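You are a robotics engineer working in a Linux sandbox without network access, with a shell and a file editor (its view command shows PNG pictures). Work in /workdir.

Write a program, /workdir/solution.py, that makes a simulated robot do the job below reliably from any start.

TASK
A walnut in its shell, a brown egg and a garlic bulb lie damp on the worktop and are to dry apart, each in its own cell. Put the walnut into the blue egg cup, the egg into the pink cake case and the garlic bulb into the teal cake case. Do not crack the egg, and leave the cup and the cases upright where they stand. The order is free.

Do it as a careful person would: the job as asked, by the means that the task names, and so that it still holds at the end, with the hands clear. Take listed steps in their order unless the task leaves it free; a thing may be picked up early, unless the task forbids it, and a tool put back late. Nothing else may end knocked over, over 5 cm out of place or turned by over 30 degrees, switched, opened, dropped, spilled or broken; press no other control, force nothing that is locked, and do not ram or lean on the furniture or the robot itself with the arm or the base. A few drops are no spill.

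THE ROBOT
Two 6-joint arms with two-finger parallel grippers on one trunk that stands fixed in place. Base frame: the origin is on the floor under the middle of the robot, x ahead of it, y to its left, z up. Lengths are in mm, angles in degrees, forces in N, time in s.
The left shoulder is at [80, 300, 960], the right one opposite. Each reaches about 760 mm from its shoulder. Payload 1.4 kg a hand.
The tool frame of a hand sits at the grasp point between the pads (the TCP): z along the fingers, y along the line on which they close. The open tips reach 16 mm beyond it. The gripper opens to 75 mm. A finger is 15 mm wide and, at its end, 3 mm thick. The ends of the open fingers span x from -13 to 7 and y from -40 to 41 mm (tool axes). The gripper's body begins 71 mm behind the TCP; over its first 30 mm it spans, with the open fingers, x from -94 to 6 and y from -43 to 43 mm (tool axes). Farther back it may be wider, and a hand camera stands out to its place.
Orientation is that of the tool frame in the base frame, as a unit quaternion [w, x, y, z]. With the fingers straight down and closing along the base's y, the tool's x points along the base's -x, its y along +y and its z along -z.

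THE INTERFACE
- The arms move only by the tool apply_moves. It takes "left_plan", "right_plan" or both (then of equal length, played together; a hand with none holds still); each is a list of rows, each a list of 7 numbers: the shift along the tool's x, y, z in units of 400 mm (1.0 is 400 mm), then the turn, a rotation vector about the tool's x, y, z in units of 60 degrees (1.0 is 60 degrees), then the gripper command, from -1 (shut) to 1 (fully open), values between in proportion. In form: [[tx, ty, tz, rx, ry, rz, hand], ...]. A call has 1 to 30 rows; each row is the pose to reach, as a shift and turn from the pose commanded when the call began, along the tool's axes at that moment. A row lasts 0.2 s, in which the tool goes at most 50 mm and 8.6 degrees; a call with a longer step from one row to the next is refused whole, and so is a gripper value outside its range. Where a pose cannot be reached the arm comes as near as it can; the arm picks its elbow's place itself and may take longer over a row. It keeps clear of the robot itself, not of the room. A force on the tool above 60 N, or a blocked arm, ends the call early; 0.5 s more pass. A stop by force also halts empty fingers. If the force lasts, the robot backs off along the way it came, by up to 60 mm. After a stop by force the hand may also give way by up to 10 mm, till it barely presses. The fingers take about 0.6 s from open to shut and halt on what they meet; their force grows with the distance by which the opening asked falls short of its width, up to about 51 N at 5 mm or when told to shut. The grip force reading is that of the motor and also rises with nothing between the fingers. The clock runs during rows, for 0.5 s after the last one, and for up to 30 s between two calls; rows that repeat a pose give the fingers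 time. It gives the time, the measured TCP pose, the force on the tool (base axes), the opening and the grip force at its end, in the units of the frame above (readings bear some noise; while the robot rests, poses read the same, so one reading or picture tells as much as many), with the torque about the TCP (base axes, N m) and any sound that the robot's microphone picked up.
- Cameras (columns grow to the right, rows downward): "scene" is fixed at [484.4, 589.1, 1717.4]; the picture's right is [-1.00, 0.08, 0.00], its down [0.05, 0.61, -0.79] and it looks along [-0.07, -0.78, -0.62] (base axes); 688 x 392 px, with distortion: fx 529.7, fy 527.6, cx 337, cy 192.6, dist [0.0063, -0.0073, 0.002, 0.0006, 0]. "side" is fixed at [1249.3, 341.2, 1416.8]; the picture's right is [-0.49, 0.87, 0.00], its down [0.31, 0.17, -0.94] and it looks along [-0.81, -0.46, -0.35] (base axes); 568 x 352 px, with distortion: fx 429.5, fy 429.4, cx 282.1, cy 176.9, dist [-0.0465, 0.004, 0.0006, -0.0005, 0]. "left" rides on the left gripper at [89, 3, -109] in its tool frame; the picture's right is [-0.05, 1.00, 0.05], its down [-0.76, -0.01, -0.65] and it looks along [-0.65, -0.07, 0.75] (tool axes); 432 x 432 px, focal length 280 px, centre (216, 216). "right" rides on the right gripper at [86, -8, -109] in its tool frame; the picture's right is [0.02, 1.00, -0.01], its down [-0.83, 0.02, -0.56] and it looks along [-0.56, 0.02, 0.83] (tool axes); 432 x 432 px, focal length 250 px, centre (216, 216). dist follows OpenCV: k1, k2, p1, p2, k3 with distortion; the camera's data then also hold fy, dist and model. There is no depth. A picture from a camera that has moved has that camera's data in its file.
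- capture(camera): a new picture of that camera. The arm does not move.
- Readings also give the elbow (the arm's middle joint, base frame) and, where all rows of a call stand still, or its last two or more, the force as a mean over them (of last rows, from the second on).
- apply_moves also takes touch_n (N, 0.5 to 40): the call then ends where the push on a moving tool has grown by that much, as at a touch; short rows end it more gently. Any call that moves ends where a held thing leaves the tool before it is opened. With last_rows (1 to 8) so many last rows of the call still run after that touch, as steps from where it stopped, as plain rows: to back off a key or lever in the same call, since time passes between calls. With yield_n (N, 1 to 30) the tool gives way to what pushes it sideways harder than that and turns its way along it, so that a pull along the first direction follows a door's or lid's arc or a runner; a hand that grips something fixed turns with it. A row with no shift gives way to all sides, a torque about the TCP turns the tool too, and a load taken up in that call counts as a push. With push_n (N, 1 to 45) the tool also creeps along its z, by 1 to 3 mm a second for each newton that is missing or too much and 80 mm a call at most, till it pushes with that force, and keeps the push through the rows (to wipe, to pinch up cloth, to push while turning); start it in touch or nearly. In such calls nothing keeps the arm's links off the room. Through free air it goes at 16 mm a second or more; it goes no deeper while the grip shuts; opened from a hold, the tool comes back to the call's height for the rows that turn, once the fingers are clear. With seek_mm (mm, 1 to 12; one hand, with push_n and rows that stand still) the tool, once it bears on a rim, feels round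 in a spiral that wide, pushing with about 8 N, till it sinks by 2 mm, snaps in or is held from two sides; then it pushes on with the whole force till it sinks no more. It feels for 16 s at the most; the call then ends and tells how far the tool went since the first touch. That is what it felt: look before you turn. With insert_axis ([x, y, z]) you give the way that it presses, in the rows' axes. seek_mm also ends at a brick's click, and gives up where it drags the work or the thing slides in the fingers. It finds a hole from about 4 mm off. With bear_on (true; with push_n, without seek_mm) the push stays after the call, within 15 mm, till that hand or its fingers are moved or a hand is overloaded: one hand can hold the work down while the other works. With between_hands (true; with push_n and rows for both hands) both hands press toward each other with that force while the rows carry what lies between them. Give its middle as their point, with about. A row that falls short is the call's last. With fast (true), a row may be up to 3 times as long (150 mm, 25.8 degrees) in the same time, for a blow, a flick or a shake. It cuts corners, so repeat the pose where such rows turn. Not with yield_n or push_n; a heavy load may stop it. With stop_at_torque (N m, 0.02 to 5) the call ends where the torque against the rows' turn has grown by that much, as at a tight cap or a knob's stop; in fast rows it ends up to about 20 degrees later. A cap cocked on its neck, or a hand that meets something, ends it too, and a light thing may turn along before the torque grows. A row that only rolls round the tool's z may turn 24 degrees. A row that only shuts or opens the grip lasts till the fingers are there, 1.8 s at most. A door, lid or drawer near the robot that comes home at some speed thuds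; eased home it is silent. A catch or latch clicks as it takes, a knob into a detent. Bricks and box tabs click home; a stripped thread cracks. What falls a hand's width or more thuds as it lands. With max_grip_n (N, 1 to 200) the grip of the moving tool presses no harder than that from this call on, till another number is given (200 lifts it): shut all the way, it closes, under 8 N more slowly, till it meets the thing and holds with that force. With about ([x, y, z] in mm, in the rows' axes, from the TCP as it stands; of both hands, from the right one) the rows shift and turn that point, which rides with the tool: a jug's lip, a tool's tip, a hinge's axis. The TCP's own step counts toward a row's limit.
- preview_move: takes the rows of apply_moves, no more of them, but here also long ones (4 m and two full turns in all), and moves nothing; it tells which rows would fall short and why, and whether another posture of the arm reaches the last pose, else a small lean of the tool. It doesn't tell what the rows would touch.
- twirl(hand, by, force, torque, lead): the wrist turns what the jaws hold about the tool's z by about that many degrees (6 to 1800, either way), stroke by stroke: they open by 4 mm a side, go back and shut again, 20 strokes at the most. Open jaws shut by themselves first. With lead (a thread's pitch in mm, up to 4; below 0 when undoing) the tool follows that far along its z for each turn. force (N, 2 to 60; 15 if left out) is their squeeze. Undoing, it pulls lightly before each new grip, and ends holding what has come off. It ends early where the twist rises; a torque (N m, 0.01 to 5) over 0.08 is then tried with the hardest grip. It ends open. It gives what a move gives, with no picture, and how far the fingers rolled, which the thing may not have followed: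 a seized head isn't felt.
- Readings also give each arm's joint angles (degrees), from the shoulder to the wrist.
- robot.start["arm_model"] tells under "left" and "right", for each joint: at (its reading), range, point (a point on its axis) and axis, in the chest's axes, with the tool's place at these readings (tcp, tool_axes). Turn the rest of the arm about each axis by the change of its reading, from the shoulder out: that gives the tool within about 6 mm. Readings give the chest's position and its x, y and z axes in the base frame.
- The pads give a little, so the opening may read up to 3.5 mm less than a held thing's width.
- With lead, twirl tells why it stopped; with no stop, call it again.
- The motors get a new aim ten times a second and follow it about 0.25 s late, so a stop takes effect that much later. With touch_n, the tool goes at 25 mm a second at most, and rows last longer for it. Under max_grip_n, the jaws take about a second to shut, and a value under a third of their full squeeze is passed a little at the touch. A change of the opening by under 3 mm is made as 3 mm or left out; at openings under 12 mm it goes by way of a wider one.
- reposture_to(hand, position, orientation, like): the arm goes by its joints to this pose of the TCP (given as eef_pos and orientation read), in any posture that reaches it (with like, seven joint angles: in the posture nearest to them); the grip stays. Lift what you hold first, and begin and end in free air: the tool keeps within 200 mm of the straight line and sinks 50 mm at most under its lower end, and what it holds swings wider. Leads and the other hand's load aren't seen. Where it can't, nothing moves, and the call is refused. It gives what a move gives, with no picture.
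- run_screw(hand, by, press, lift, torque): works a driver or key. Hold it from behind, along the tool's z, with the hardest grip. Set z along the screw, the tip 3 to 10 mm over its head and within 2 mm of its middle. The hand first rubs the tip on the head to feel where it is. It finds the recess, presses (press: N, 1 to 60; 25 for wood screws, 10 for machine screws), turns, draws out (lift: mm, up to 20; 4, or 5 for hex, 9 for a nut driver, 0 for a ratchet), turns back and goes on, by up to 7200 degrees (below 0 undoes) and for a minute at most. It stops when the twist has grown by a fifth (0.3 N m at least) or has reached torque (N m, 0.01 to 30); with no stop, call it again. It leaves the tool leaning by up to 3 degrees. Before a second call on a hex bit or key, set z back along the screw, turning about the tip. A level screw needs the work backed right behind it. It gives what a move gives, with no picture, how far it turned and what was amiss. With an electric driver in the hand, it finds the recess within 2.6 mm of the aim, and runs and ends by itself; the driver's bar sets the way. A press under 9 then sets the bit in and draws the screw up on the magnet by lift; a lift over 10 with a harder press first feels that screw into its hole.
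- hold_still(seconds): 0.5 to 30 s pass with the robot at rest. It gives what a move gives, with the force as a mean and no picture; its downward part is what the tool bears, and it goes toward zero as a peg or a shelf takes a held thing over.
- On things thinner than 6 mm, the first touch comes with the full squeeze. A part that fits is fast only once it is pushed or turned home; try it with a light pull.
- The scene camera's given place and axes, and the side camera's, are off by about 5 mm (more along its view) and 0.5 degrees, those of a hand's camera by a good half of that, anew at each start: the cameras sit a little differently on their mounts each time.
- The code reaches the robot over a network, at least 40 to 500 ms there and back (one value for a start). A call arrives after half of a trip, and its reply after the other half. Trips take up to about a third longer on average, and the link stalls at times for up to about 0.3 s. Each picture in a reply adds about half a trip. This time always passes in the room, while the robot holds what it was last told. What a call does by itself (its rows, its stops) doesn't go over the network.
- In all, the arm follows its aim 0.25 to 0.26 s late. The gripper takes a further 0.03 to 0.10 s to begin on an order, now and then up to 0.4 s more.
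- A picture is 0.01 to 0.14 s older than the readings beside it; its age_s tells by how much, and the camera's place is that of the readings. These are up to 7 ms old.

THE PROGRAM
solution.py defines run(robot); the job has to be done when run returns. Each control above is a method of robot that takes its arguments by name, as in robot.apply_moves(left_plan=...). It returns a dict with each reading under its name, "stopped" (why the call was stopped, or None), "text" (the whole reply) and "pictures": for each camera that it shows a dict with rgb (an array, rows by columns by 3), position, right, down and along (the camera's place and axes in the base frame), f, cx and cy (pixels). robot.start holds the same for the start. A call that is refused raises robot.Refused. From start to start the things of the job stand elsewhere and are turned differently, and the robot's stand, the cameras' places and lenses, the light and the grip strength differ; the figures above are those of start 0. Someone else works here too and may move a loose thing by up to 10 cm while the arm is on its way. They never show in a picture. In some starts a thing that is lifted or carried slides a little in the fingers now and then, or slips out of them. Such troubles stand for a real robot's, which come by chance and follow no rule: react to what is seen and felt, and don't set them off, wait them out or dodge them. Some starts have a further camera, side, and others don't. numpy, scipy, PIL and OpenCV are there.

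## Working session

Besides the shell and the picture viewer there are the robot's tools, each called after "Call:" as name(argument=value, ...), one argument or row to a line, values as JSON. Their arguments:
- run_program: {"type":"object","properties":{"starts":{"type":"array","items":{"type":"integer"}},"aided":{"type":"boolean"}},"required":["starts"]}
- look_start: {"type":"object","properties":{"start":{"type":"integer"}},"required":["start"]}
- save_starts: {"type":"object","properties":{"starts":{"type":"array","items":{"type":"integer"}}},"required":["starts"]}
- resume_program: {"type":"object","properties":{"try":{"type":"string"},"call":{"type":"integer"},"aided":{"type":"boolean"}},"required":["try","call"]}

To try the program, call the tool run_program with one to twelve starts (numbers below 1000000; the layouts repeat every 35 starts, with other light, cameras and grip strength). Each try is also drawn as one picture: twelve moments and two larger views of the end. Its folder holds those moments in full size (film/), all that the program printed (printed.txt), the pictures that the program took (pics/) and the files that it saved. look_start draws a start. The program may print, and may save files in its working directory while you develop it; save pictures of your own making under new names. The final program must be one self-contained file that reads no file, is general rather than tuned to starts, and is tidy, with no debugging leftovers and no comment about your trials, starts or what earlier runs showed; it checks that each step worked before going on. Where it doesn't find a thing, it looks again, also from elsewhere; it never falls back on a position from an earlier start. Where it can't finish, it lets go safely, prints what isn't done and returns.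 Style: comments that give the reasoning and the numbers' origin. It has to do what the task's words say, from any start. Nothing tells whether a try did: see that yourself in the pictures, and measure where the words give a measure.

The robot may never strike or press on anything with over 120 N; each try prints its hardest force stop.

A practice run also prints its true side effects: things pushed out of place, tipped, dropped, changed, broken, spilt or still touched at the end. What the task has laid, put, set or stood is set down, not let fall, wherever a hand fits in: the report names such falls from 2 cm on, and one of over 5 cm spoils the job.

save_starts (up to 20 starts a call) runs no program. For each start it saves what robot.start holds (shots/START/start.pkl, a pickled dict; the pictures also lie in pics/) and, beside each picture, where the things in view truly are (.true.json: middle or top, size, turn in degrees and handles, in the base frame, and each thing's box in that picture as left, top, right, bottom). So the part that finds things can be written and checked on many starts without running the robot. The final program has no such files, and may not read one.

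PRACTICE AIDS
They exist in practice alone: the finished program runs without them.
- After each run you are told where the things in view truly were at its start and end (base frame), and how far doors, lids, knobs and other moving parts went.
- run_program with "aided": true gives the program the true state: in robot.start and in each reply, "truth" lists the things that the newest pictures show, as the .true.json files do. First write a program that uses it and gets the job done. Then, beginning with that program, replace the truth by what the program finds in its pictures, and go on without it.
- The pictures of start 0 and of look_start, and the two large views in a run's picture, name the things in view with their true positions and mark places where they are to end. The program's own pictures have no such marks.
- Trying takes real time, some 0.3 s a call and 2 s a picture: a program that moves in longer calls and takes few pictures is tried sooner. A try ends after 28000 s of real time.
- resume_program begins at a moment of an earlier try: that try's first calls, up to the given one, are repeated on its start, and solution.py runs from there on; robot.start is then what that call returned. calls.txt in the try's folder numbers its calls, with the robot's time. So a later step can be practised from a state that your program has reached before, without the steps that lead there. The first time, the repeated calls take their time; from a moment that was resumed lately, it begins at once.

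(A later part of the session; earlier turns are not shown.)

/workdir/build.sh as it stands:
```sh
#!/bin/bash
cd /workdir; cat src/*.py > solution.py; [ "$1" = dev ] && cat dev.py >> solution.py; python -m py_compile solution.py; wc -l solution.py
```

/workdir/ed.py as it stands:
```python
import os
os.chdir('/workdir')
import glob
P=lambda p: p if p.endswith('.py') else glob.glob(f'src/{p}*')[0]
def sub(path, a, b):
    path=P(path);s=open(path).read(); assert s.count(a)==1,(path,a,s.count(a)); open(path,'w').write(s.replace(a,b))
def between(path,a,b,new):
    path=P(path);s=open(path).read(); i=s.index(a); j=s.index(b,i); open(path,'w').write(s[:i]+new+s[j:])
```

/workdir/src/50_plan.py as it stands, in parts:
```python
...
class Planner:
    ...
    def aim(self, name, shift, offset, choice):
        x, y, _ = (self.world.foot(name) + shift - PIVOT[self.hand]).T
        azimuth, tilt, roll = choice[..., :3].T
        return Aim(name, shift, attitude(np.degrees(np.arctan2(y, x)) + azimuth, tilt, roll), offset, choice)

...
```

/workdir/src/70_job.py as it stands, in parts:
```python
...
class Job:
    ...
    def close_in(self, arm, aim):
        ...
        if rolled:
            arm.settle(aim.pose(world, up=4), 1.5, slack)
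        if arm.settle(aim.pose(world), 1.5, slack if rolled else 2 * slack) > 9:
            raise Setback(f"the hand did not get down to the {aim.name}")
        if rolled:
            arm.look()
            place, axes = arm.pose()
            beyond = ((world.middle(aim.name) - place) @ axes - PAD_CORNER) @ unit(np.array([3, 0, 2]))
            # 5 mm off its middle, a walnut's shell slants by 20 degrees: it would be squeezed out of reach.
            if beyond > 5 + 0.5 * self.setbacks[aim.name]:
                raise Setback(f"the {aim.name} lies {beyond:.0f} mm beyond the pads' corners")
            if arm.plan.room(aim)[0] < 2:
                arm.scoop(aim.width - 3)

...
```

```bash
cd /workdir && cat src/40_map.py && cat dev.py
```

```text
# ------------------------------------------------------------------- the map

# Spreads of what is unknown. A fixed camera or an arm's foot is off by 5 mm,
# the former also by 0.5 degrees. The 2 to 6 degrees by which a hand is off are
# put down to its joints, mostly the wrist's: a part that stays, a part that
# drifts over 40 degrees of that joint's turn, and some play.
SHIFT_SPREAD = 5.0
FIXED_SPREAD = np.array([3.0, 3.0, 3.0, 0.7, 0.7, 0.7])
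JOINT_SPREAD = np.array([0.6, 0.4, 0.4, 2.2, 1.4, 2.4])
JOINT_DRIFT = np.array([0.3, 0.2, 0.2, 0.25, 0.9, 0.3])
JOINT_PLAY = np.array([0.13, 0.07, 0.04, 0.06, 0.1, 0.06])
DRIFT_SPAN = 40.0
# As the elbow straightens past 42 degrees (97 % of the arm's length), the hand
# strays from its reading by a further 0.3 mm a degree.
STRETCHED, STRETCH_SPREAD = 42.0, 0.32
# The search for the worktop begins 50 mm under the shoulders.
TABLE_GUESS, TABLE_SPREAD, SCALE_SPREAD = 910.0, 15.0, 0.025
BLUR_SPREAD = 0.0015  # radians, half a pixel: blur shifts all edges of a camera alike
# A thing counts as moved where that lowers the fit's sum of squares this much.
MOVE_EVIDENCE = 40.0


class Map:
    """The things' places and the cameras' errors, fitted together to all outlines.

    A shot is a camera pose as read: six joint angles for a hand camera, place
    and rotation vector for a fixed one. A stay is a thing from one move of it
    to the next, so pictures from before a move still tell the cameras' errors.
    """

    def __init__(self):
        self.mounts = {}
        self.cameras, self.shots = [], np.empty((0, 6))
        self.kinds, self.stays, self.outlines = [], {}, {}
        self.fit = {"table": np.zeros((1, 1)), "scale": np.zeros((len(NAMES), 1)),
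                    "camera": np.zeros((len(CAMERAS), 7)), "stay": np.empty((0, 4)),
                    "error": np.empty((0, 6))}
        self.held, self.placed, self.refuted = None, set(), []

    @property
    def table(self):
        return TABLE_GUESS + self.fit["table"][0, 0]

    def scale(self, name):
        return 1 + self.fit["scale"][NAMES.index(name), 0]

    def foot(self, name):
        return np.append(self.fit["stay"][self.stays[name], :2], self.table)

    def middle(self, name):
        return self.foot(name) + self.scale(name) * half_height(name) * UP

    def oval(self, name):
        oval = self.fit["stay"][self.stays[name], 2:] if name in self.stays else np.zeros(2)
        return oval / max(1.0, length(oval))

    def width(self, name, directions):
        return 2 * self.scale(name) * extent(name, directions, self.oval(name))

    def sought(self):
        """The things that should stand on the worktop."""
        return [name for name in NAMES if name != self.held and name not in self.placed]

    def filled(self, cell):
        return any(JOBS[thing] == cell for thing in self.placed)

    def astray(self, places):
        """How far places lie beyond the known free worktop: 30 mm round where things have stood."""
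        ways = turn(np.arange(0, 360, 15)[:, None] * UP)[:, :2, 0].T
        bounds = (self.fit["stay"][:, :2] @ ways).max(0, initial=-1e4) + 30
        return np.maximum((places[:, :2] @ ways - bounds).max(1), 0)

    def begin_stay(self, name, place):
        self.stays[name] = len(self.kinds)
        self.kinds.append(NAMES.index(name))
        self.fit["stay"] = np.vstack([self.fit["stay"], [*place[:2], 0, 0]])

    def shift(self, camera, shots, fit=None):
        """How far the camera is out of place as a whole at rows of shots."""
        steady, growing = (fit or self.fit)["camera"][CAMERAS.index(camera), 1:].reshape(2, 3)
        return steady + growing * lack(shots[..., 2:3], STRETCHED) * (camera in HANDS)

    def tool_poses(self, hand, joints):
        """Where the tool truly is at rows of joint readings."""
        places, axes = forward(hand, joints + self.error(hand, joints))
        return places + self.shift(hand, joints), axes

    def camera_poses(self, camera, shots):
        if camera not in HANDS:
            return shots[:, :3], turn(shots[:, 3:])
        places, axes = forward(camera, shots)
        return places + axes @ self.mounts[camera][0], axes @ self.mounts[camera][1]

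    def likeness(self, camera, shots):
        """Covariances, 6 x given x stored, of these shots' errors with the stored ones'."""
        same = np.array([other == camera for other in self.cameras])
        if camera not in HANDS:
            return FIXED_SPREAD[:, None, None] ** 2 * np.tile(same, (len(shots), 1))
        near = np.exp(-0.5 * ((shots.T[:, :, None] - self.shots.T[:, None]) / DRIFT_SPAN) ** 2)
        return (JOINT_SPREAD[:, None, None] ** 2 + JOINT_DRIFT[:, None, None] ** 2 * near) * same

    def error_stiffness(self):
        rows = [self.likeness(camera, shot[None]) for camera, shot in zip(self.cameras, self.shots)]
        return np.linalg.inv(np.concatenate(rows, axis=1) + JOINT_PLAY[:, None, None] ** 2 * np.eye(len(rows)))

    def error(self, camera, shots):
        """True minus read, as expected from the shots so far, with the play as it was at the last."""
        if camera not in self.cameras:
            return np.zeros_like(shots)
        pull = np.einsum("jmn,nj->jm", self.error_stiffness(), self.fit["error"])
        steady = np.einsum("jkm,jm->kj", self.likeness(camera, np.atleast_2d(shots)), pull)
        return steady.reshape(shots.shape) + JOINT_PLAY ** 2 * pull[:, self.last_shot(camera)]

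    def last_shot(self, camera):
        return max(k for k, other in enumerate(self.cameras) if other == camera)

    def misfit(self, fit, owners, normals):
        """By how many standard deviations each grazing plane misses its thing."""
        origins, axes = np.zeros((len(self.shots), 3)), np.zeros((len(self.shots), 3, 3))
        for camera in set(self.cameras):
            own = np.array(self.cameras) == camera
            origins[own], axes[own] = self.camera_poses(camera, (self.shots + fit["error"])[own])
            origins[own] += self.shift(camera, self.shots[own], fit)
        kind, shot = owners["scale"], owners["error"]
        (table,), (scale,), (blur, *_), (x, y, *oval), _ = (fit[key][owners[key]].T for key in fit)
        normals = np.einsum("nij,nj->ni", axes[shot], normals)
        feet = np.c_[x, y, TABLE_GUESS + table] - origins[shot]
        reach = np.choose(kind, [extent(n, normals, oval) + half_height(n) * normals[:, 2] for n in NAMES])
        # An edge is good to about a pixel; the garlic is lumpy besides.
        spread = np.hypot(np.where(kind == NAMES.index("garlic"), 1.8, 0.5), 0.003 * length(feet))
        return ((normals * feet).sum(1) + (1 + scale) * reach + blur * length(feet)) / spread

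    def solve(self):
        """Gauss-Newton with an ever narrower Cauchy loss; gives the remaining cost."""
        shot, stay = np.repeat(list(self.outlines), [len(n) for n in self.outlines.values()], axis=0).T
        owners = {"table": 0 * shot, "scale": np.array(self.kinds)[stay], "stay": stay, "error": shot,
                  "camera": np.array([CAMERAS.index(camera) for camera in self.cameras])[shot]}
        data = owners, np.concatenate(list(self.outlines.values()))
        errors = np.einsum("jmn,jk->mjnk", self.error_stiffness(), np.eye(6)).reshape(self.shots.size, -1)
        cameras = np.array([BLUR_SPREAD, *[SHIFT_SPREAD] * 3, *[STRETCH_SPREAD] * 3] * len(CAMERAS))
        prior = linalg.block_diag(TABLE_SPREAD ** -2, np.eye(len(NAMES)) / SCALE_SPREAD ** 2, np.diag(cameras ** -2),
                                  np.diag([0, 0, 2.0, 2.0] * len(self.kinds)), errors)
        values = np.concatenate([part.ravel() for part in self.fit.values()])
        for width in (30.0, 8.0, 3.0, 1.0, 1.0, 1.0):
            misses, blocks = self.misfit(self.fit, *data), []
            for key, part in self.fit.items():
                block = np.zeros((len(misses), *part.shape))
                for column, nudge in enumerate(1e-4 * np.eye(part.shape[1])):
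                    nudged = self.misfit({**self.fit, key: part + nudge}, *data)
                    block[np.arange(len(misses)), owners[key], column] = (nudged - misses) / 1e-4
                blocks.append(block.reshape(len(misses), -1))
            slopes = np.hstack(blocks)
            weighted = slopes.T / (1 + (misses / width) ** 2)
            values -= np.linalg.solve(weighted @ slopes + prior + 1e-4 * np.eye(len(values)),
                                      weighted @ misses + prior @ values)
            parts = np.split(values.copy(), np.cumsum([part.size for part in self.fit.values()]))
            self.fit = {key: new.reshape(old.shape) for (key, old), new in zip(self.fit.items(), parts)}
        return np.log1p(self.misfit(self.fit, *data) ** 2).sum() + values @ prior @ values

    def find(self, view, name):
        """Where the picture shows the thing on the worktop, or None."""
        if name in self.stays:
            centre = self.middle(name)
            if view.shows(view.project(centre + 0.5 * view.rim(name, centre, 8))).sum() < 5:
                return None
            radius = 130  # as far as it may be moved, and the map's error
        else:
            # The things lie together, within the arms' reach.
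            feet = [self.foot(other) for other in self.stays] or [[400.0, 0.0, self.table]]
            centre, radius = np.mean(feet, axis=0) + half_height(name) * UP, 520 if self.stays else 1000
        spots = centre + disc(radius, 5.0)
        taken = [self.middle(other) for other in self.stays if other != name]
        for place in taken + [place for other, place in self.refuted if other == name]:
            spots = spots[length((spots - place)[:, :2]) > 36]
        if name in self.stays:
            # To a camera that skims the worktop, no place on it makes up for an error in height.
            spots = np.vstack([spots, view.around(centre, 14)])
        middle, score = search(view, name, spots, 0.15 * (length(spots - centre) / radius) ** 2)
        return search(view, name, view.around(middle, 8))[0] if score > 0.6 else None

    def shows_placed(self, view, thing):
        """Whether the picture shows the thing in its cell, within 20 mm of where that stood."""
        cell = JOBS[thing]
        return cell in self.stays and match_filled(view, thing, self.foot(cell) + disc(20, 2.0)).max() > 0.75

    def take_in(self, view, shot, names):
        """Seek these things in the picture and refit; gives the names of those seen."""
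        error = self.error(view.camera, shot)
        (origin,), (view.axes,) = self.camera_poses(view.camera, (shot + error)[None])
        view.origin = origin + self.shift(view.camera, shot)
        known = sorted(self.stays, key=lambda name: length(self.middle(name) - view.origin))
        seen, robot_mask = {}, view.hidden.copy()
        for name in known + [name for name in names if name not in self.stays]:
            middle = self.find(view, name) if name in names and not self.filled(name) else None
            if middle is not None:
                normals = outline(view, name, middle, self.oval(name))
                if len(normals) >= 9:
                    seen[name] = middle, normals
                    if name not in self.stays:
                        self.begin_stay(name, middle)
            if name in self.stays:
                middle = self.middle(name) if middle is None else middle
                view.hide(middle + view.rim(name, middle, 16, self.oval(name)), 1)
        view.hidden = robot_mask
        if not seen:
            return set()
        if view.camera in HANDS or view.camera not in self.cameras:
            self.cameras.append(view.camera)
            self.shots = np.vstack([self.shots, shot])
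            self.fit["error"] = np.vstack([self.fit["error"], error])

        def suppose(moved):
            trial = copy.deepcopy(self)
            for name, (middle, normals) in seen.items():
                if name in moved:
                    trial.begin_stay(name, middle)
                trial.outlines[self.last_shot(view.camera), trial.stays[name]] = normals
            return trial.solve() + MOVE_EVIDENCE * len(moved), moved, trial

        best = suppose([])
        surprise = {name: length(seen[name][0] - self.middle(name)) for name in seen}
        for name in sorted(seen, key=surprise.get, reverse=True):
            if surprise[name] > 4:
                best = min(best, suppose(best[1] + [name]), key=lambda guess: guess[0])
        self.__dict__.update(best[2].__dict__)
        return set(seen)




# ---- dev instrumentation
import builtins,pickle,time,traceback,sys
np.set_printoptions(precision=1,suppress=True,linewidth=220)
_f=open('out.txt','w');_S={'t':0,'n':0,'truth':None,'log':[]}
_ORD=['walnut','blue cup','egg','pink case','garlic','teal case']
def _log(*a): builtins.print(f"{_S['t']:.0f}",*a,file=_f,flush=True)
def print(*a): _log('PRINT',*a);builtins.print(*a)
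def _wrap(cls,name,after):
    f=getattr(cls,name)
    def g(self,*a,**k):
        t=time.process_time();r=f(self,*a,**k);after(self,r,a,time.process_time()-t);return r
    setattr(cls,name,g)
def _pl(kind):
    def after(s,r,a,t):
        w=a[2]+LET_GO if kind=='rest' else r.width
        p=r.pose(s.world);P=(p[0][None],p[1][None])
        _log('PLAN',kind,r.name,s.hand,'r',round(length((s.world.foot(r.name)+r.shift-PIVOT[s.hand])[:2])),r.choice,'slope',round(slope(r.axes)),'w',round(w,1),'strain',s.strain(*P),'gaps',np.ravel(s.gaps(*P,w,ignore=r.name if kind=='grasp' else None)),'q',s.readings(*P)[0][0],f'{t:.1f}s')
    return after
for _k in('look','grasp','release','rest'): _wrap(Planner,_k,_pl(_k))
def _pa(s,r,a,t):
    if a[3]:
        P,A=s.world.tool_poses(s.hand,r);_log('  carry',np.rint((P+A@a[3].offset)[::2,2]-s.world.table-half_height(a[3].name)).astype(int),f'{t:.1f}s')
_wrap(Planner,'path',_pa)
_wrap(Arm,'travel',lambda s,r,a,t:_log('  travel err',s.pose()[0]-a[0][0],_tr()) if s.load else 0)
_wrap(Arm,'settle',lambda s,r,a,t:_log('  settle err',s.pose()[0]-a[0][0],'Fz',_S['r'][s.hand+'_ft_force'][2],_tr()))
_wrap(Arm,'set_fingers',lambda s,r,a,t:_log('  fingers',a,s.width,_S['r'][s.hand+'_gripper_force'],'tcp',s.pose()[0]-s.world.table*UP,_tr()))
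def _tr():
    o=[]
    for t in (_S['truth'] or [])[:6]:
        k=(t['name'],t.get('centre'))
        if k not in _S['t0'] and k[0] in('walnut','egg cup','egg','garlic','silicone cake case'):
            _S['t0'].append(k);o.append(f"{k[0][-4:]}@{k[1][0]:.0f},{k[1][1]:.0f},{k[1][2]-_S['z']:.0f}/{t.get('tilt')}")
    return ' '.join(o)
_o=outline
def outline(view,name,middle,oval):
    N=_o(view,name,middle,oval);c=unit((middle-view.origin)@view.axes)
    for n in N:
        t=unit(c-n*(n@c));w=np.cross(n,t)*.008
        view.__dict__.setdefault('marks',[]).append(view.project(view.origin+100*np.array([t-w,t+w])@view.axes.T))
    return N
def _took(m,seen,a,t):
    v=a[0];im=np.clip(v.rgb,0,255).astype(np.uint8).copy();_S['n']+=1
    cs,_=cv2.findContours(v.hidden,cv2.RETR_LIST,cv2.CHAIN_APPROX_SIMPLE);cv2.drawContours(im,cs,-1,(0,160,255),1)
    for k in getattr(v,'marks',[]): cv2.line(im,*[tuple(np.rint(x*16).astype(int)) for x in k],(255,0,0),1,cv2.LINE_AA,4)
    cv2.putText(im,f"{_S['n']} t{_S['t']:.0f}",(4,22),0,.7,(255,0,0),2);cv2.imwrite(f"v{_S['n']:03d}.jpg",im[...,::-1])
    new=[NAMES[i] for i in m.kinds[_S.get('k',0):]];_S['k']=len(m.kinds)
    _log('VIEW',_S['n'],v.camera,''.join(n[0] if n in seen else '.' for n in _ORD),'table',round(m.table,1),m.fit['error'][-1] if len(m.shots) else '',{n:m.foot(n)[:2] for n in new if n in m.stays} or '',_tr())
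_wrap(Map,'take_in',_took)
def _sp(m,r,a,t):
    if JOBS[a[1]] in m.stays:
        s=match_filled(a[0],a[1],m.foot(JOBS[a[1]])+disc(20,2.)).max()
        if s>.3 or a[1] in m.placed: _log('  FILLED',a[0].camera,a[1],a[1] in m.placed,round(s,2))
_wrap(Map,'shows_placed',_sp)
_lg=Arm.let_go
def _let(s):
    T=_S['truth'];L=s.load;c=JOBS[L.name]
    if T and L.name in s.world.placed:
        p,A=s.pose();f=s.world.foot(c);near=lambda k,x:min((np.array(t['centre']) for t in T if t['name'] in k),key=lambda v:length(v-x),default=x*0)
        o=s.plan.outward(c);B=np.array([o,np.cross(UP,o),UP]);d=near((L.name,),p)-near(('egg cup','silicone cake case'),f)*[1,1,0]-_S['z']*UP
        _log('REL',L.name,'true',B@d,'est-true',B@(p+A@L.offset-f-d),'first-true',B@(p+A@L.first-f-d))
    _lg(s)
Arm.let_go=_let
_li=Load.__init__
def _li2(s,*a): _li(s,*a);s.first=s.offset.copy()
Load.__init__=_li2
_wrap(Arm,'find_load',lambda s,r,a,t:_log('  load',s.load.offset,s.width))
class _R:
    def __init__(s,r): s.r=r;s.start=r.start;s.Refused=r.Refused;_S['z']=r.start['truth'][0]['foot_top_z'][0] if 'truth' in r.start else 0;_S['t0']=[(t['name'],t.get('centre')) for t in r.start.get('truth',[])]
    def __getattr__(s,k):
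        def f(**kw):
            r=getattr(s.r,k)(**kw)
            if 'time' in r: _S['t']=r['time'];_S['r']=r
            _S['truth']=r.get('truth');_S['log'].append((k,kw,{a:b for a,b in r.items() if a!='truth'}))
            for l in r['text'].split('\n'):
                if any(w in l for w in('reach','sound','hear','stop','thud')): _log('  !!',l[:200])
            return r
        return f
_run=run
def run(robot):
    try: _run(_R(robot))
    except Exception: print(traceback.format_exc()[-300:])
    _log('END');pickle.dump((robot.start,_S['log']),open('log.pkl','wb'))
```

```bash
cd /workdir && cat src/50_plan.py
```

```text
# ------------------------------------------------------------------ planning

# Bounds of the azimuth (from straight outward), tilt and roll. Leaning outward
# keeps the hand's body on the robot's side, away from what stands at the wall.
ATTITUDES = [(-60, 60), (5, 85), (-115, 115)]
READY = 55.0  # the open tips clear the egg's top from this far out
LIFT = 11.0  # things are carried low: an egg hardly survives a fall of 25 mm
RANDOM = np.random.default_rng(0)


class Setback(Exception):
    """A step did not work out; the message says what was seen or felt."""


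def minimise(cost, bounds, start=None, rounds=1):
    """Random search of a box, then ever closer round the best choices; the best of some rounds."""
    low, high = np.transpose(bounds)
    found = []
    for _ in range(rounds):
        choices = RANDOM.uniform(low, high, (1500, len(low))) if start is None else start[None]
        for spread in np.geomspace(0.15 if start is None else 0.04, 0.003, 12):
            best = choices[np.argsort(cost(choices))[:8]]
            nudges = RANDOM.normal(size=(250, len(low))) * spread * (high - low)
            choices = np.vstack([best, np.clip(RANDOM.choice(best, len(nudges)) + nudges, low, high)])
        found.append(choices[np.argmin(cost(choices))])
    return found[np.argmin(cost(np.array(found)))]


def rotate(axes, vectors):
    return (axes @ vectors[..., None])[..., 0]


def slope(axes):
    """By how many degrees the pads lean from upright."""
    return np.degrees(np.arcsin(np.abs(axes[..., 2, 1])))


def way_out(axes):
    """Half up, half back along the fingers, and parallel to the pads."""
    return rotate(axes, unit((axes[..., 2, :] - UP) * [1, 0, 1]))


def way_up(axes):
    """The steepest way parallel to the pads, for one mm of height."""
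    way = rotate(axes, axes[..., 2, :] * [1, 0, 1])
    return way / np.maximum(way[..., 2:], 0.1)


def hand_spheres(lens, lens_axes):
    """Spheres that cover a hand: centre in the tool frame, radius, side of the finger."""
    corners = finger_corners(1, 0)
    edges = [np.linspace(corners[k], corners[k + 1], count, endpoint=False).reshape(-1, 3)
             for k, count in enumerate((2, 2, 2, 1))]
    finger = [(np.concatenate(edges), 0), (np.linspace((-84, 13, -62), (-3, 13, -62), 5), 17.5)]
    parts = [(points * [1, side, 1], radius, side) for points, radius in finger for side in (-1, 1)]
    parts += [(np.linspace((x, -34, -78), (x, 34, -78), 4), 12, 0) for x in (-85, -3)]
    # The wrist, the camera's bracket, and the camera, a cube of about 23 mm.
    parts += [(np.linspace((WRIST[0], 0, -105), WRIST, 3), 33, 0),
              (np.linspace((-5, 0, -115), lens, 5, endpoint=False), 9, 0),
              ([lens - 12 * lens_axes[:, 2]], 20, 0)]
    return np.array([(*point, radius, side) for points, radius, side in parts for point in points])


@dataclass
class Aim:
    """A hand pose tied to a thing: offset (tool frame) goes to shift from its foot."""
    name: str
    shift: np.ndarray
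    axes: np.ndarray
    offset: np.ndarray
    choice: np.ndarray
    width: float = OPEN  # the opening at the pose itself
    play: float = 0.0  # what each finger stands wider on the way in

    @property
    def opening(self):
        return np.minimum(self.width + 2 * self.play, OPEN)

    def pose(self, world, up=0.0):
        return world.foot(self.name) + self.shift - rotate(self.axes, self.offset) + up * UP, self.axes

    def approach(self, world, out):
        """A pose on the way in, 3 mm higher than the opened lower finger needs."""
        hover = 3 + self.play * np.abs(self.axes[..., 2, 1])
        return self.pose(world)[0] + hover[..., None] * way_up(self.axes) + out * way_out(self.axes), self.axes


@dataclass
class Load:
    """A held thing: its middle in the tool frame, and the tool's axes when it was gripped."""
    name: str
    offset: np.ndarray
    axes: np.ndarray
    oval: np.ndarray

    def spheres(self):
        """One sphere at each end, in the form of hand_spheres."""
        half_length, _, radius = HALF_AXES[self.name]
        heading = np.arctan2(self.oval[1], self.oval[0]) / 2
        end = (half_length - radius) * np.array([np.cos(heading), np.sin(heading), 0]) @ self.axes
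        return [(*(self.offset + sign * end), radius, 0) for sign in (-1, 1)]


class Planner:
    """Chooses one arm's poses and paths. It reckons in true poses, not readings."""

    def __init__(self, world, hand):
        self.world, self.hand = world, hand

    def readings(self, places, axes):
        """The joint readings that give these poses, and how many mm the arm lacks."""
        joints, short = inverse(self.hand, places, axes, LEAST_BEND)
        for _ in range(3):
            true, short = inverse(self.hand, places - self.world.shift(self.hand, joints), axes, LEAST_BEND)
            joints = true - self.world.error(self.hand, joints)
        return joints, short

    def nearest(self, places, axes):
        return np.clip(self.readings(places, axes)[0], JOINT_LOW, JOINT_HIGH)

    def strain(self, places, axes):
        """By how many mm and degrees poses are out of range; 2 degrees are kept for friction."""
        joints, short = self.readings(places, axes)
        return short + (lack(joints, JOINT_LOW + 2) + lack(JOINT_HIGH - 2, joints)).sum(1)

    def spheres(self, places, axes, opening, load=None):
        places, axes = np.reshape(places, (-1, 3)), np.reshape(axes, (-1, 3, 3))
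        spheres = np.vstack([hand_spheres(*self.world.mounts[self.hand]), *(load.spheres() if load else [])])
        local = spheres[:, :3] + np.multiply.outer(opening, spheres[:, 4:] * [0, 0.5, 0])
        points = places[:, None] + local @ axes.transpose(0, 2, 1)
        # The forearm lies above the line from the wrist to the shoulder.
        wrist = places + axes @ WRIST
        forearm = wrist[:, None] + np.array([[50], [100], [150]]) * unit(PIVOT[self.hand] - wrist)[:, None]
        return np.hstack([points, forearm]), np.append(spheres[:, 3], [33, 33, 33])

    def gaps(self, places, axes, opening, load=None, ignore=None):
        """The hand's least distances from the worktop and from the things on it.

        A cell counts as solid: fingers that open inside it wedge there.
        """
        world = self.world
        points, radii = self.spheres(places, axes, opening, load)
        x, y, z = np.moveaxis(points - world.table * UP, -1, 0).astype(np.float32, order="C")
        nearest = np.full(z.shape, 1e3, np.float32)
        for name in set(world.stays) - {ignore}:
            size = CIRCLES[name][-1] if name in CIRCLES else (HALF_AXES[name][0], 2 * half_height(name))
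            (radius, top), foot = np.float32(world.scale(name) * np.array(size)), np.float32(world.foot(name))
            # What lies in a cell stands up to 20 mm over its rim.
            side, above = np.sqrt((x - foot[0]) ** 2 + (y - foot[1]) ** 2) - radius, z - top - 20 * world.filled(name)
            gap = np.where((side > 0) & (above > 0), np.sqrt(side ** 2 + above ** 2), np.maximum(side, above))
            nearest = np.minimum(nearest, gap)
        return np.array([(z - radii).min(1), (nearest - radii).min(1)])

    def aim(self, name, shift, offset, choice):
        x, y, _ = (self.world.foot(name) + shift - PIVOT[self.hand]).T
        azimuth, tilt, roll = choice[..., :3].T
        return Aim(name, shift, attitude(np.degrees(np.arctan2(y, x)) + azimuth, tilt, roll), offset, choice)

    def outward(self, name):
        return unit((self.world.foot(name) - PIVOT[self.hand]) * [1, 1, 0])

    def awkwardness(self, aim):
        """Costs: high for being out of range, small for a stretched elbow and an odd attitude."""
        pose = aim.pose(self.world)
        bend = self.readings(*pose)[0][:, 2] - FOREARM_BEND
        return (20 * self.strain(*pose) + self.strain(*aim.approach(self.world, READY)) + (lack(bend, 30) / 9) ** 2
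                + (((aim.choice[:, :3] - [0, 32, 0]) / [30, 25, 70]) ** 2).sum(1))

    def look(self, name, margin, azimuth=0.0):
        """A steep view of the thing from 240 mm, with the hand margin mm clear of everything."""
        def aim_of(choice):
            return self.aim(name, half_height(name) * UP, choice[..., 3:], choice)

        def cost(choices):
            aim = aim_of(choices)
            sight = rotate(aim.axes, aim.offset - self.world.mounts[self.hand][0])
            return (self.awkwardness(aim) + lack(self.gaps(*aim.pose(self.world), OPEN).min(0), margin)
                    + ((choices[:, 0] - azimuth) / 10) ** 2 + lack(choices[:, 1], 28)
                    + ((length(sight) - 240) / 40) ** 2 + 8 * unit(sight)[:, 2])

        return aim_of(minimise(cost, ATTITUDES + [(-10, 15), (0, 0), (80, 200)]))

    def room(self, aim):
        """The least gaps to the worktop and to the other things, at the aim and on the way in."""
        gaps = [self.gaps(*aim.approach(self.world, out), aim.opening, ignore=aim.name) for out in (0, 25, READY)]
        return np.min([*gaps, self.gaps(*aim.pose(self.world), aim.width, ignore=aim.name)], axis=0)

    def checked(self, aim):
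        """Refuse an aim that is merely the least bad one."""
        if self.strain(*aim.pose(self.world)) > 8:
            raise Setback(f"the {aim.name} is beyond the {self.hand} arm's reach")
        if self.room(aim).min() < -2:
            raise Setback(f"there is no room for the hand at the {aim.name}")
        return aim

    def grasp(self, thing, earlier=None):
        """A grip across the thing's short axis.

        Far out the hand has to lie flat and roll to keep its camera off the
        worktop. The thing is then held by the pads' lower corners alone.
        """
        world = self.world

        def aim_of(choice):
            aim = self.aim(thing, world.middle(thing) - world.foot(thing), choice[..., 3:6], choice)
            aim.width, aim.play = world.width(thing, aim.axes[..., 1]), choice[..., 6]
            return aim

        def cost(choices):
            aim = aim_of(choices)
            above, beside = self.room(aim)
            astray = length(aim.offset - GRIP_POINT[thing])
            return (self.awkwardness(aim) + 2 * lack(above, 3) + 60 * lack(above, 0)
                    + lack(beside, 16) + 3 * lack(beside, 9) + 20 * lack(beside, 2)
                    + (slope(aim.axes) / 14) ** 2 + 10 * aim.width / HALF_AXES[thing][1] + 50 / aim.play
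                    + astray ** 2 - lack(4, astray) ** 2 + lack(PAD_CORNER[2], aim.offset[:, 2]) ** 2)

        bounds = ATTITUDES + [(-5, 9), (0, 0), (2, 20), (4, 11)]
        return self.checked(aim_of(minimise(cost, bounds, earlier and earlier.choice, rounds=6)))

    def release(self, load, cell, width, earlier=None):
        """The lowest pose over the cell's middle with the fingers 2.5 mm above its rim."""
        rim = 2 * half_height(cell) * self.world.scale(cell)

        def aim_of(choice):
            aim = self.aim(cell, choice[..., 3:4] * UP - choice[..., 4:] * self.outward(cell), load.offset, choice)
            # From between leaning pads the thing rolls off the lower one, by 5 mm at 30 degrees.
            aim.shift = aim.shift - 12 * aim.axes[..., 2, 1:2] * aim.axes[..., 1] * [1, 1, 0]
            aim.width = width + LET_GO
            return aim

        def cost(choices):
            aim = aim_of(choices)
            height, short = choices[:, 3:].T
            points, radii = self.spheres(*aim.pose(self.world), aim.width)
            tips = points[:, radii == 0, 2].min(1) - self.world.table - rim
            gap = np.minimum(tips, self.gaps(*aim.pose(self.world), aim.width).min(0))
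            return (self.awkwardness(aim) + 8 * lack(gap, 2.5) + lack(self.room(aim)[1], 14)
                    + lack(choices[:, 1], 28) + lack(34, choices[:, 1]) / 8 + (slope(aim.axes) / 26) ** 4
                    + height / 2 + (short / 2.5) ** 2)

        bounds = ATTITUDES + [(rim + 6, rim + 38), (0, 8)]
        return self.checked(aim_of(minimise(cost, bounds, earlier and earlier.choice)))

    def rest(self, load, middle, width):
        """A pose that sets the load down near middle, within easy reach and with room all round."""
        world, anchor = self.world, next(iter(self.world.stays))

        def aim_of(choice):
            aim = self.aim(anchor, (middle + choice[..., 3:] - world.foot(anchor)) * [1, 1, 0], load.offset, choice)
            depth = world.scale(load.name) * extent(load.name, aim.axes[..., 2, :] @ load.axes.T, load.oval)
            aim.shift = aim.shift + (depth[..., None] + 1) * UP
            return aim

        def cost(choices):
            aim = aim_of(choices)
            spots = world.foot(anchor) + aim.shift
            above, beside = self.gaps(*aim.pose(world), width + LET_GO)
            return (self.awkwardness(aim) + 3 * lack(above, 2) + lack(beside, 45) / 2 + world.astray(spots)
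                    + (slope(aim.axes) / 10) ** 2 + lack(570, length(spots - PIVOT[self.hand])) / 10
                    + length(choices[:, 3:]) / 25)

        return aim_of(minimise(cost, ATTITUDES + [(-220, 220), (-220, 220), (0, 0)]))

    def path(self, start, end, opening, load, margin):
        """Joint waypoints from one reading to another.

        The empty hand goes over what stands in its way; a load stays low and
        rather goes round.
        """
        line = np.linspace(start, end, 25)
        straight, axes = self.world.tool_poses(self.hand, line)
        aside = np.sin(np.linspace(0, np.pi, 25))[:, None] * unit(np.cross(straight[-1] - straight[0], UP))
        ends = self.gaps(straight[[0, -1]], axes[[0, -1]], opening, load)
        margins = np.array([[LIFT if load else margin], [margin]])

        def track(bend):
            places = straight + bend * aside
            # A degree of turn moves the camera by 1.5 mm.
            steps = length(np.diff(places[:, :2], axis=0)) + 1.5 * length(line[1, 3:] - line[0, 3:])
            run = np.r_[0, np.cumsum(steps)]
            apart = np.abs(run - run[:, None])
            # The margins grow from what the two ends have.
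            wanted = np.minimum((ends[..., None] - 0.5 + 0.4 * apart[[0, -1]]).min(1), margins)
            if load:
                places[1:-1, 2] = self.world.table + half_height(load.name)
            for _ in range(50):
                poses = self.world.tool_poses(self.hand, self.nearest(places, axes))
                crowded = lack(self.gaps(*poses, opening, load), wanted).max(0)[1:-1]
                if not crowded.any():
                    break
                places[1:-1, 2] += np.where(crowded > 0, np.maximum(crowded, 2), 0)
            places[:, 2] = (places[:, 2] - 0.9 * apart).max(1)  # ramps instead of steps
            high = lack(self.world.table + 45, places[1:, 2])
            return steps @ (1 + high / 4 + self.world.astray(places[1:])), places

        tracks = map(track, (0, 35, -35, 70, -70, 110, -110) if load else [0])
        return np.vstack([self.nearest(min(tracks, key=lambda found: found[0])[1], axes), end])
```

```bash
cd /workdir && python - <<'E'
from ed import *
sub('70','''            # 5 mm off its middle, a walnut's shell slants by 20 degrees: it would be squeezed out of reach.
            if beyond > 5 + 0.5 * self.setbacks[aim.name]:''','''            # 6 mm off its middle, a walnut's shell slants by 25 degrees: it would be squeezed out of reach.
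            if beyond > 6 + 0.5 * self.setbacks[aim.name]:''')
E
./build.sh dev
```

```text
1472 solution.py
```

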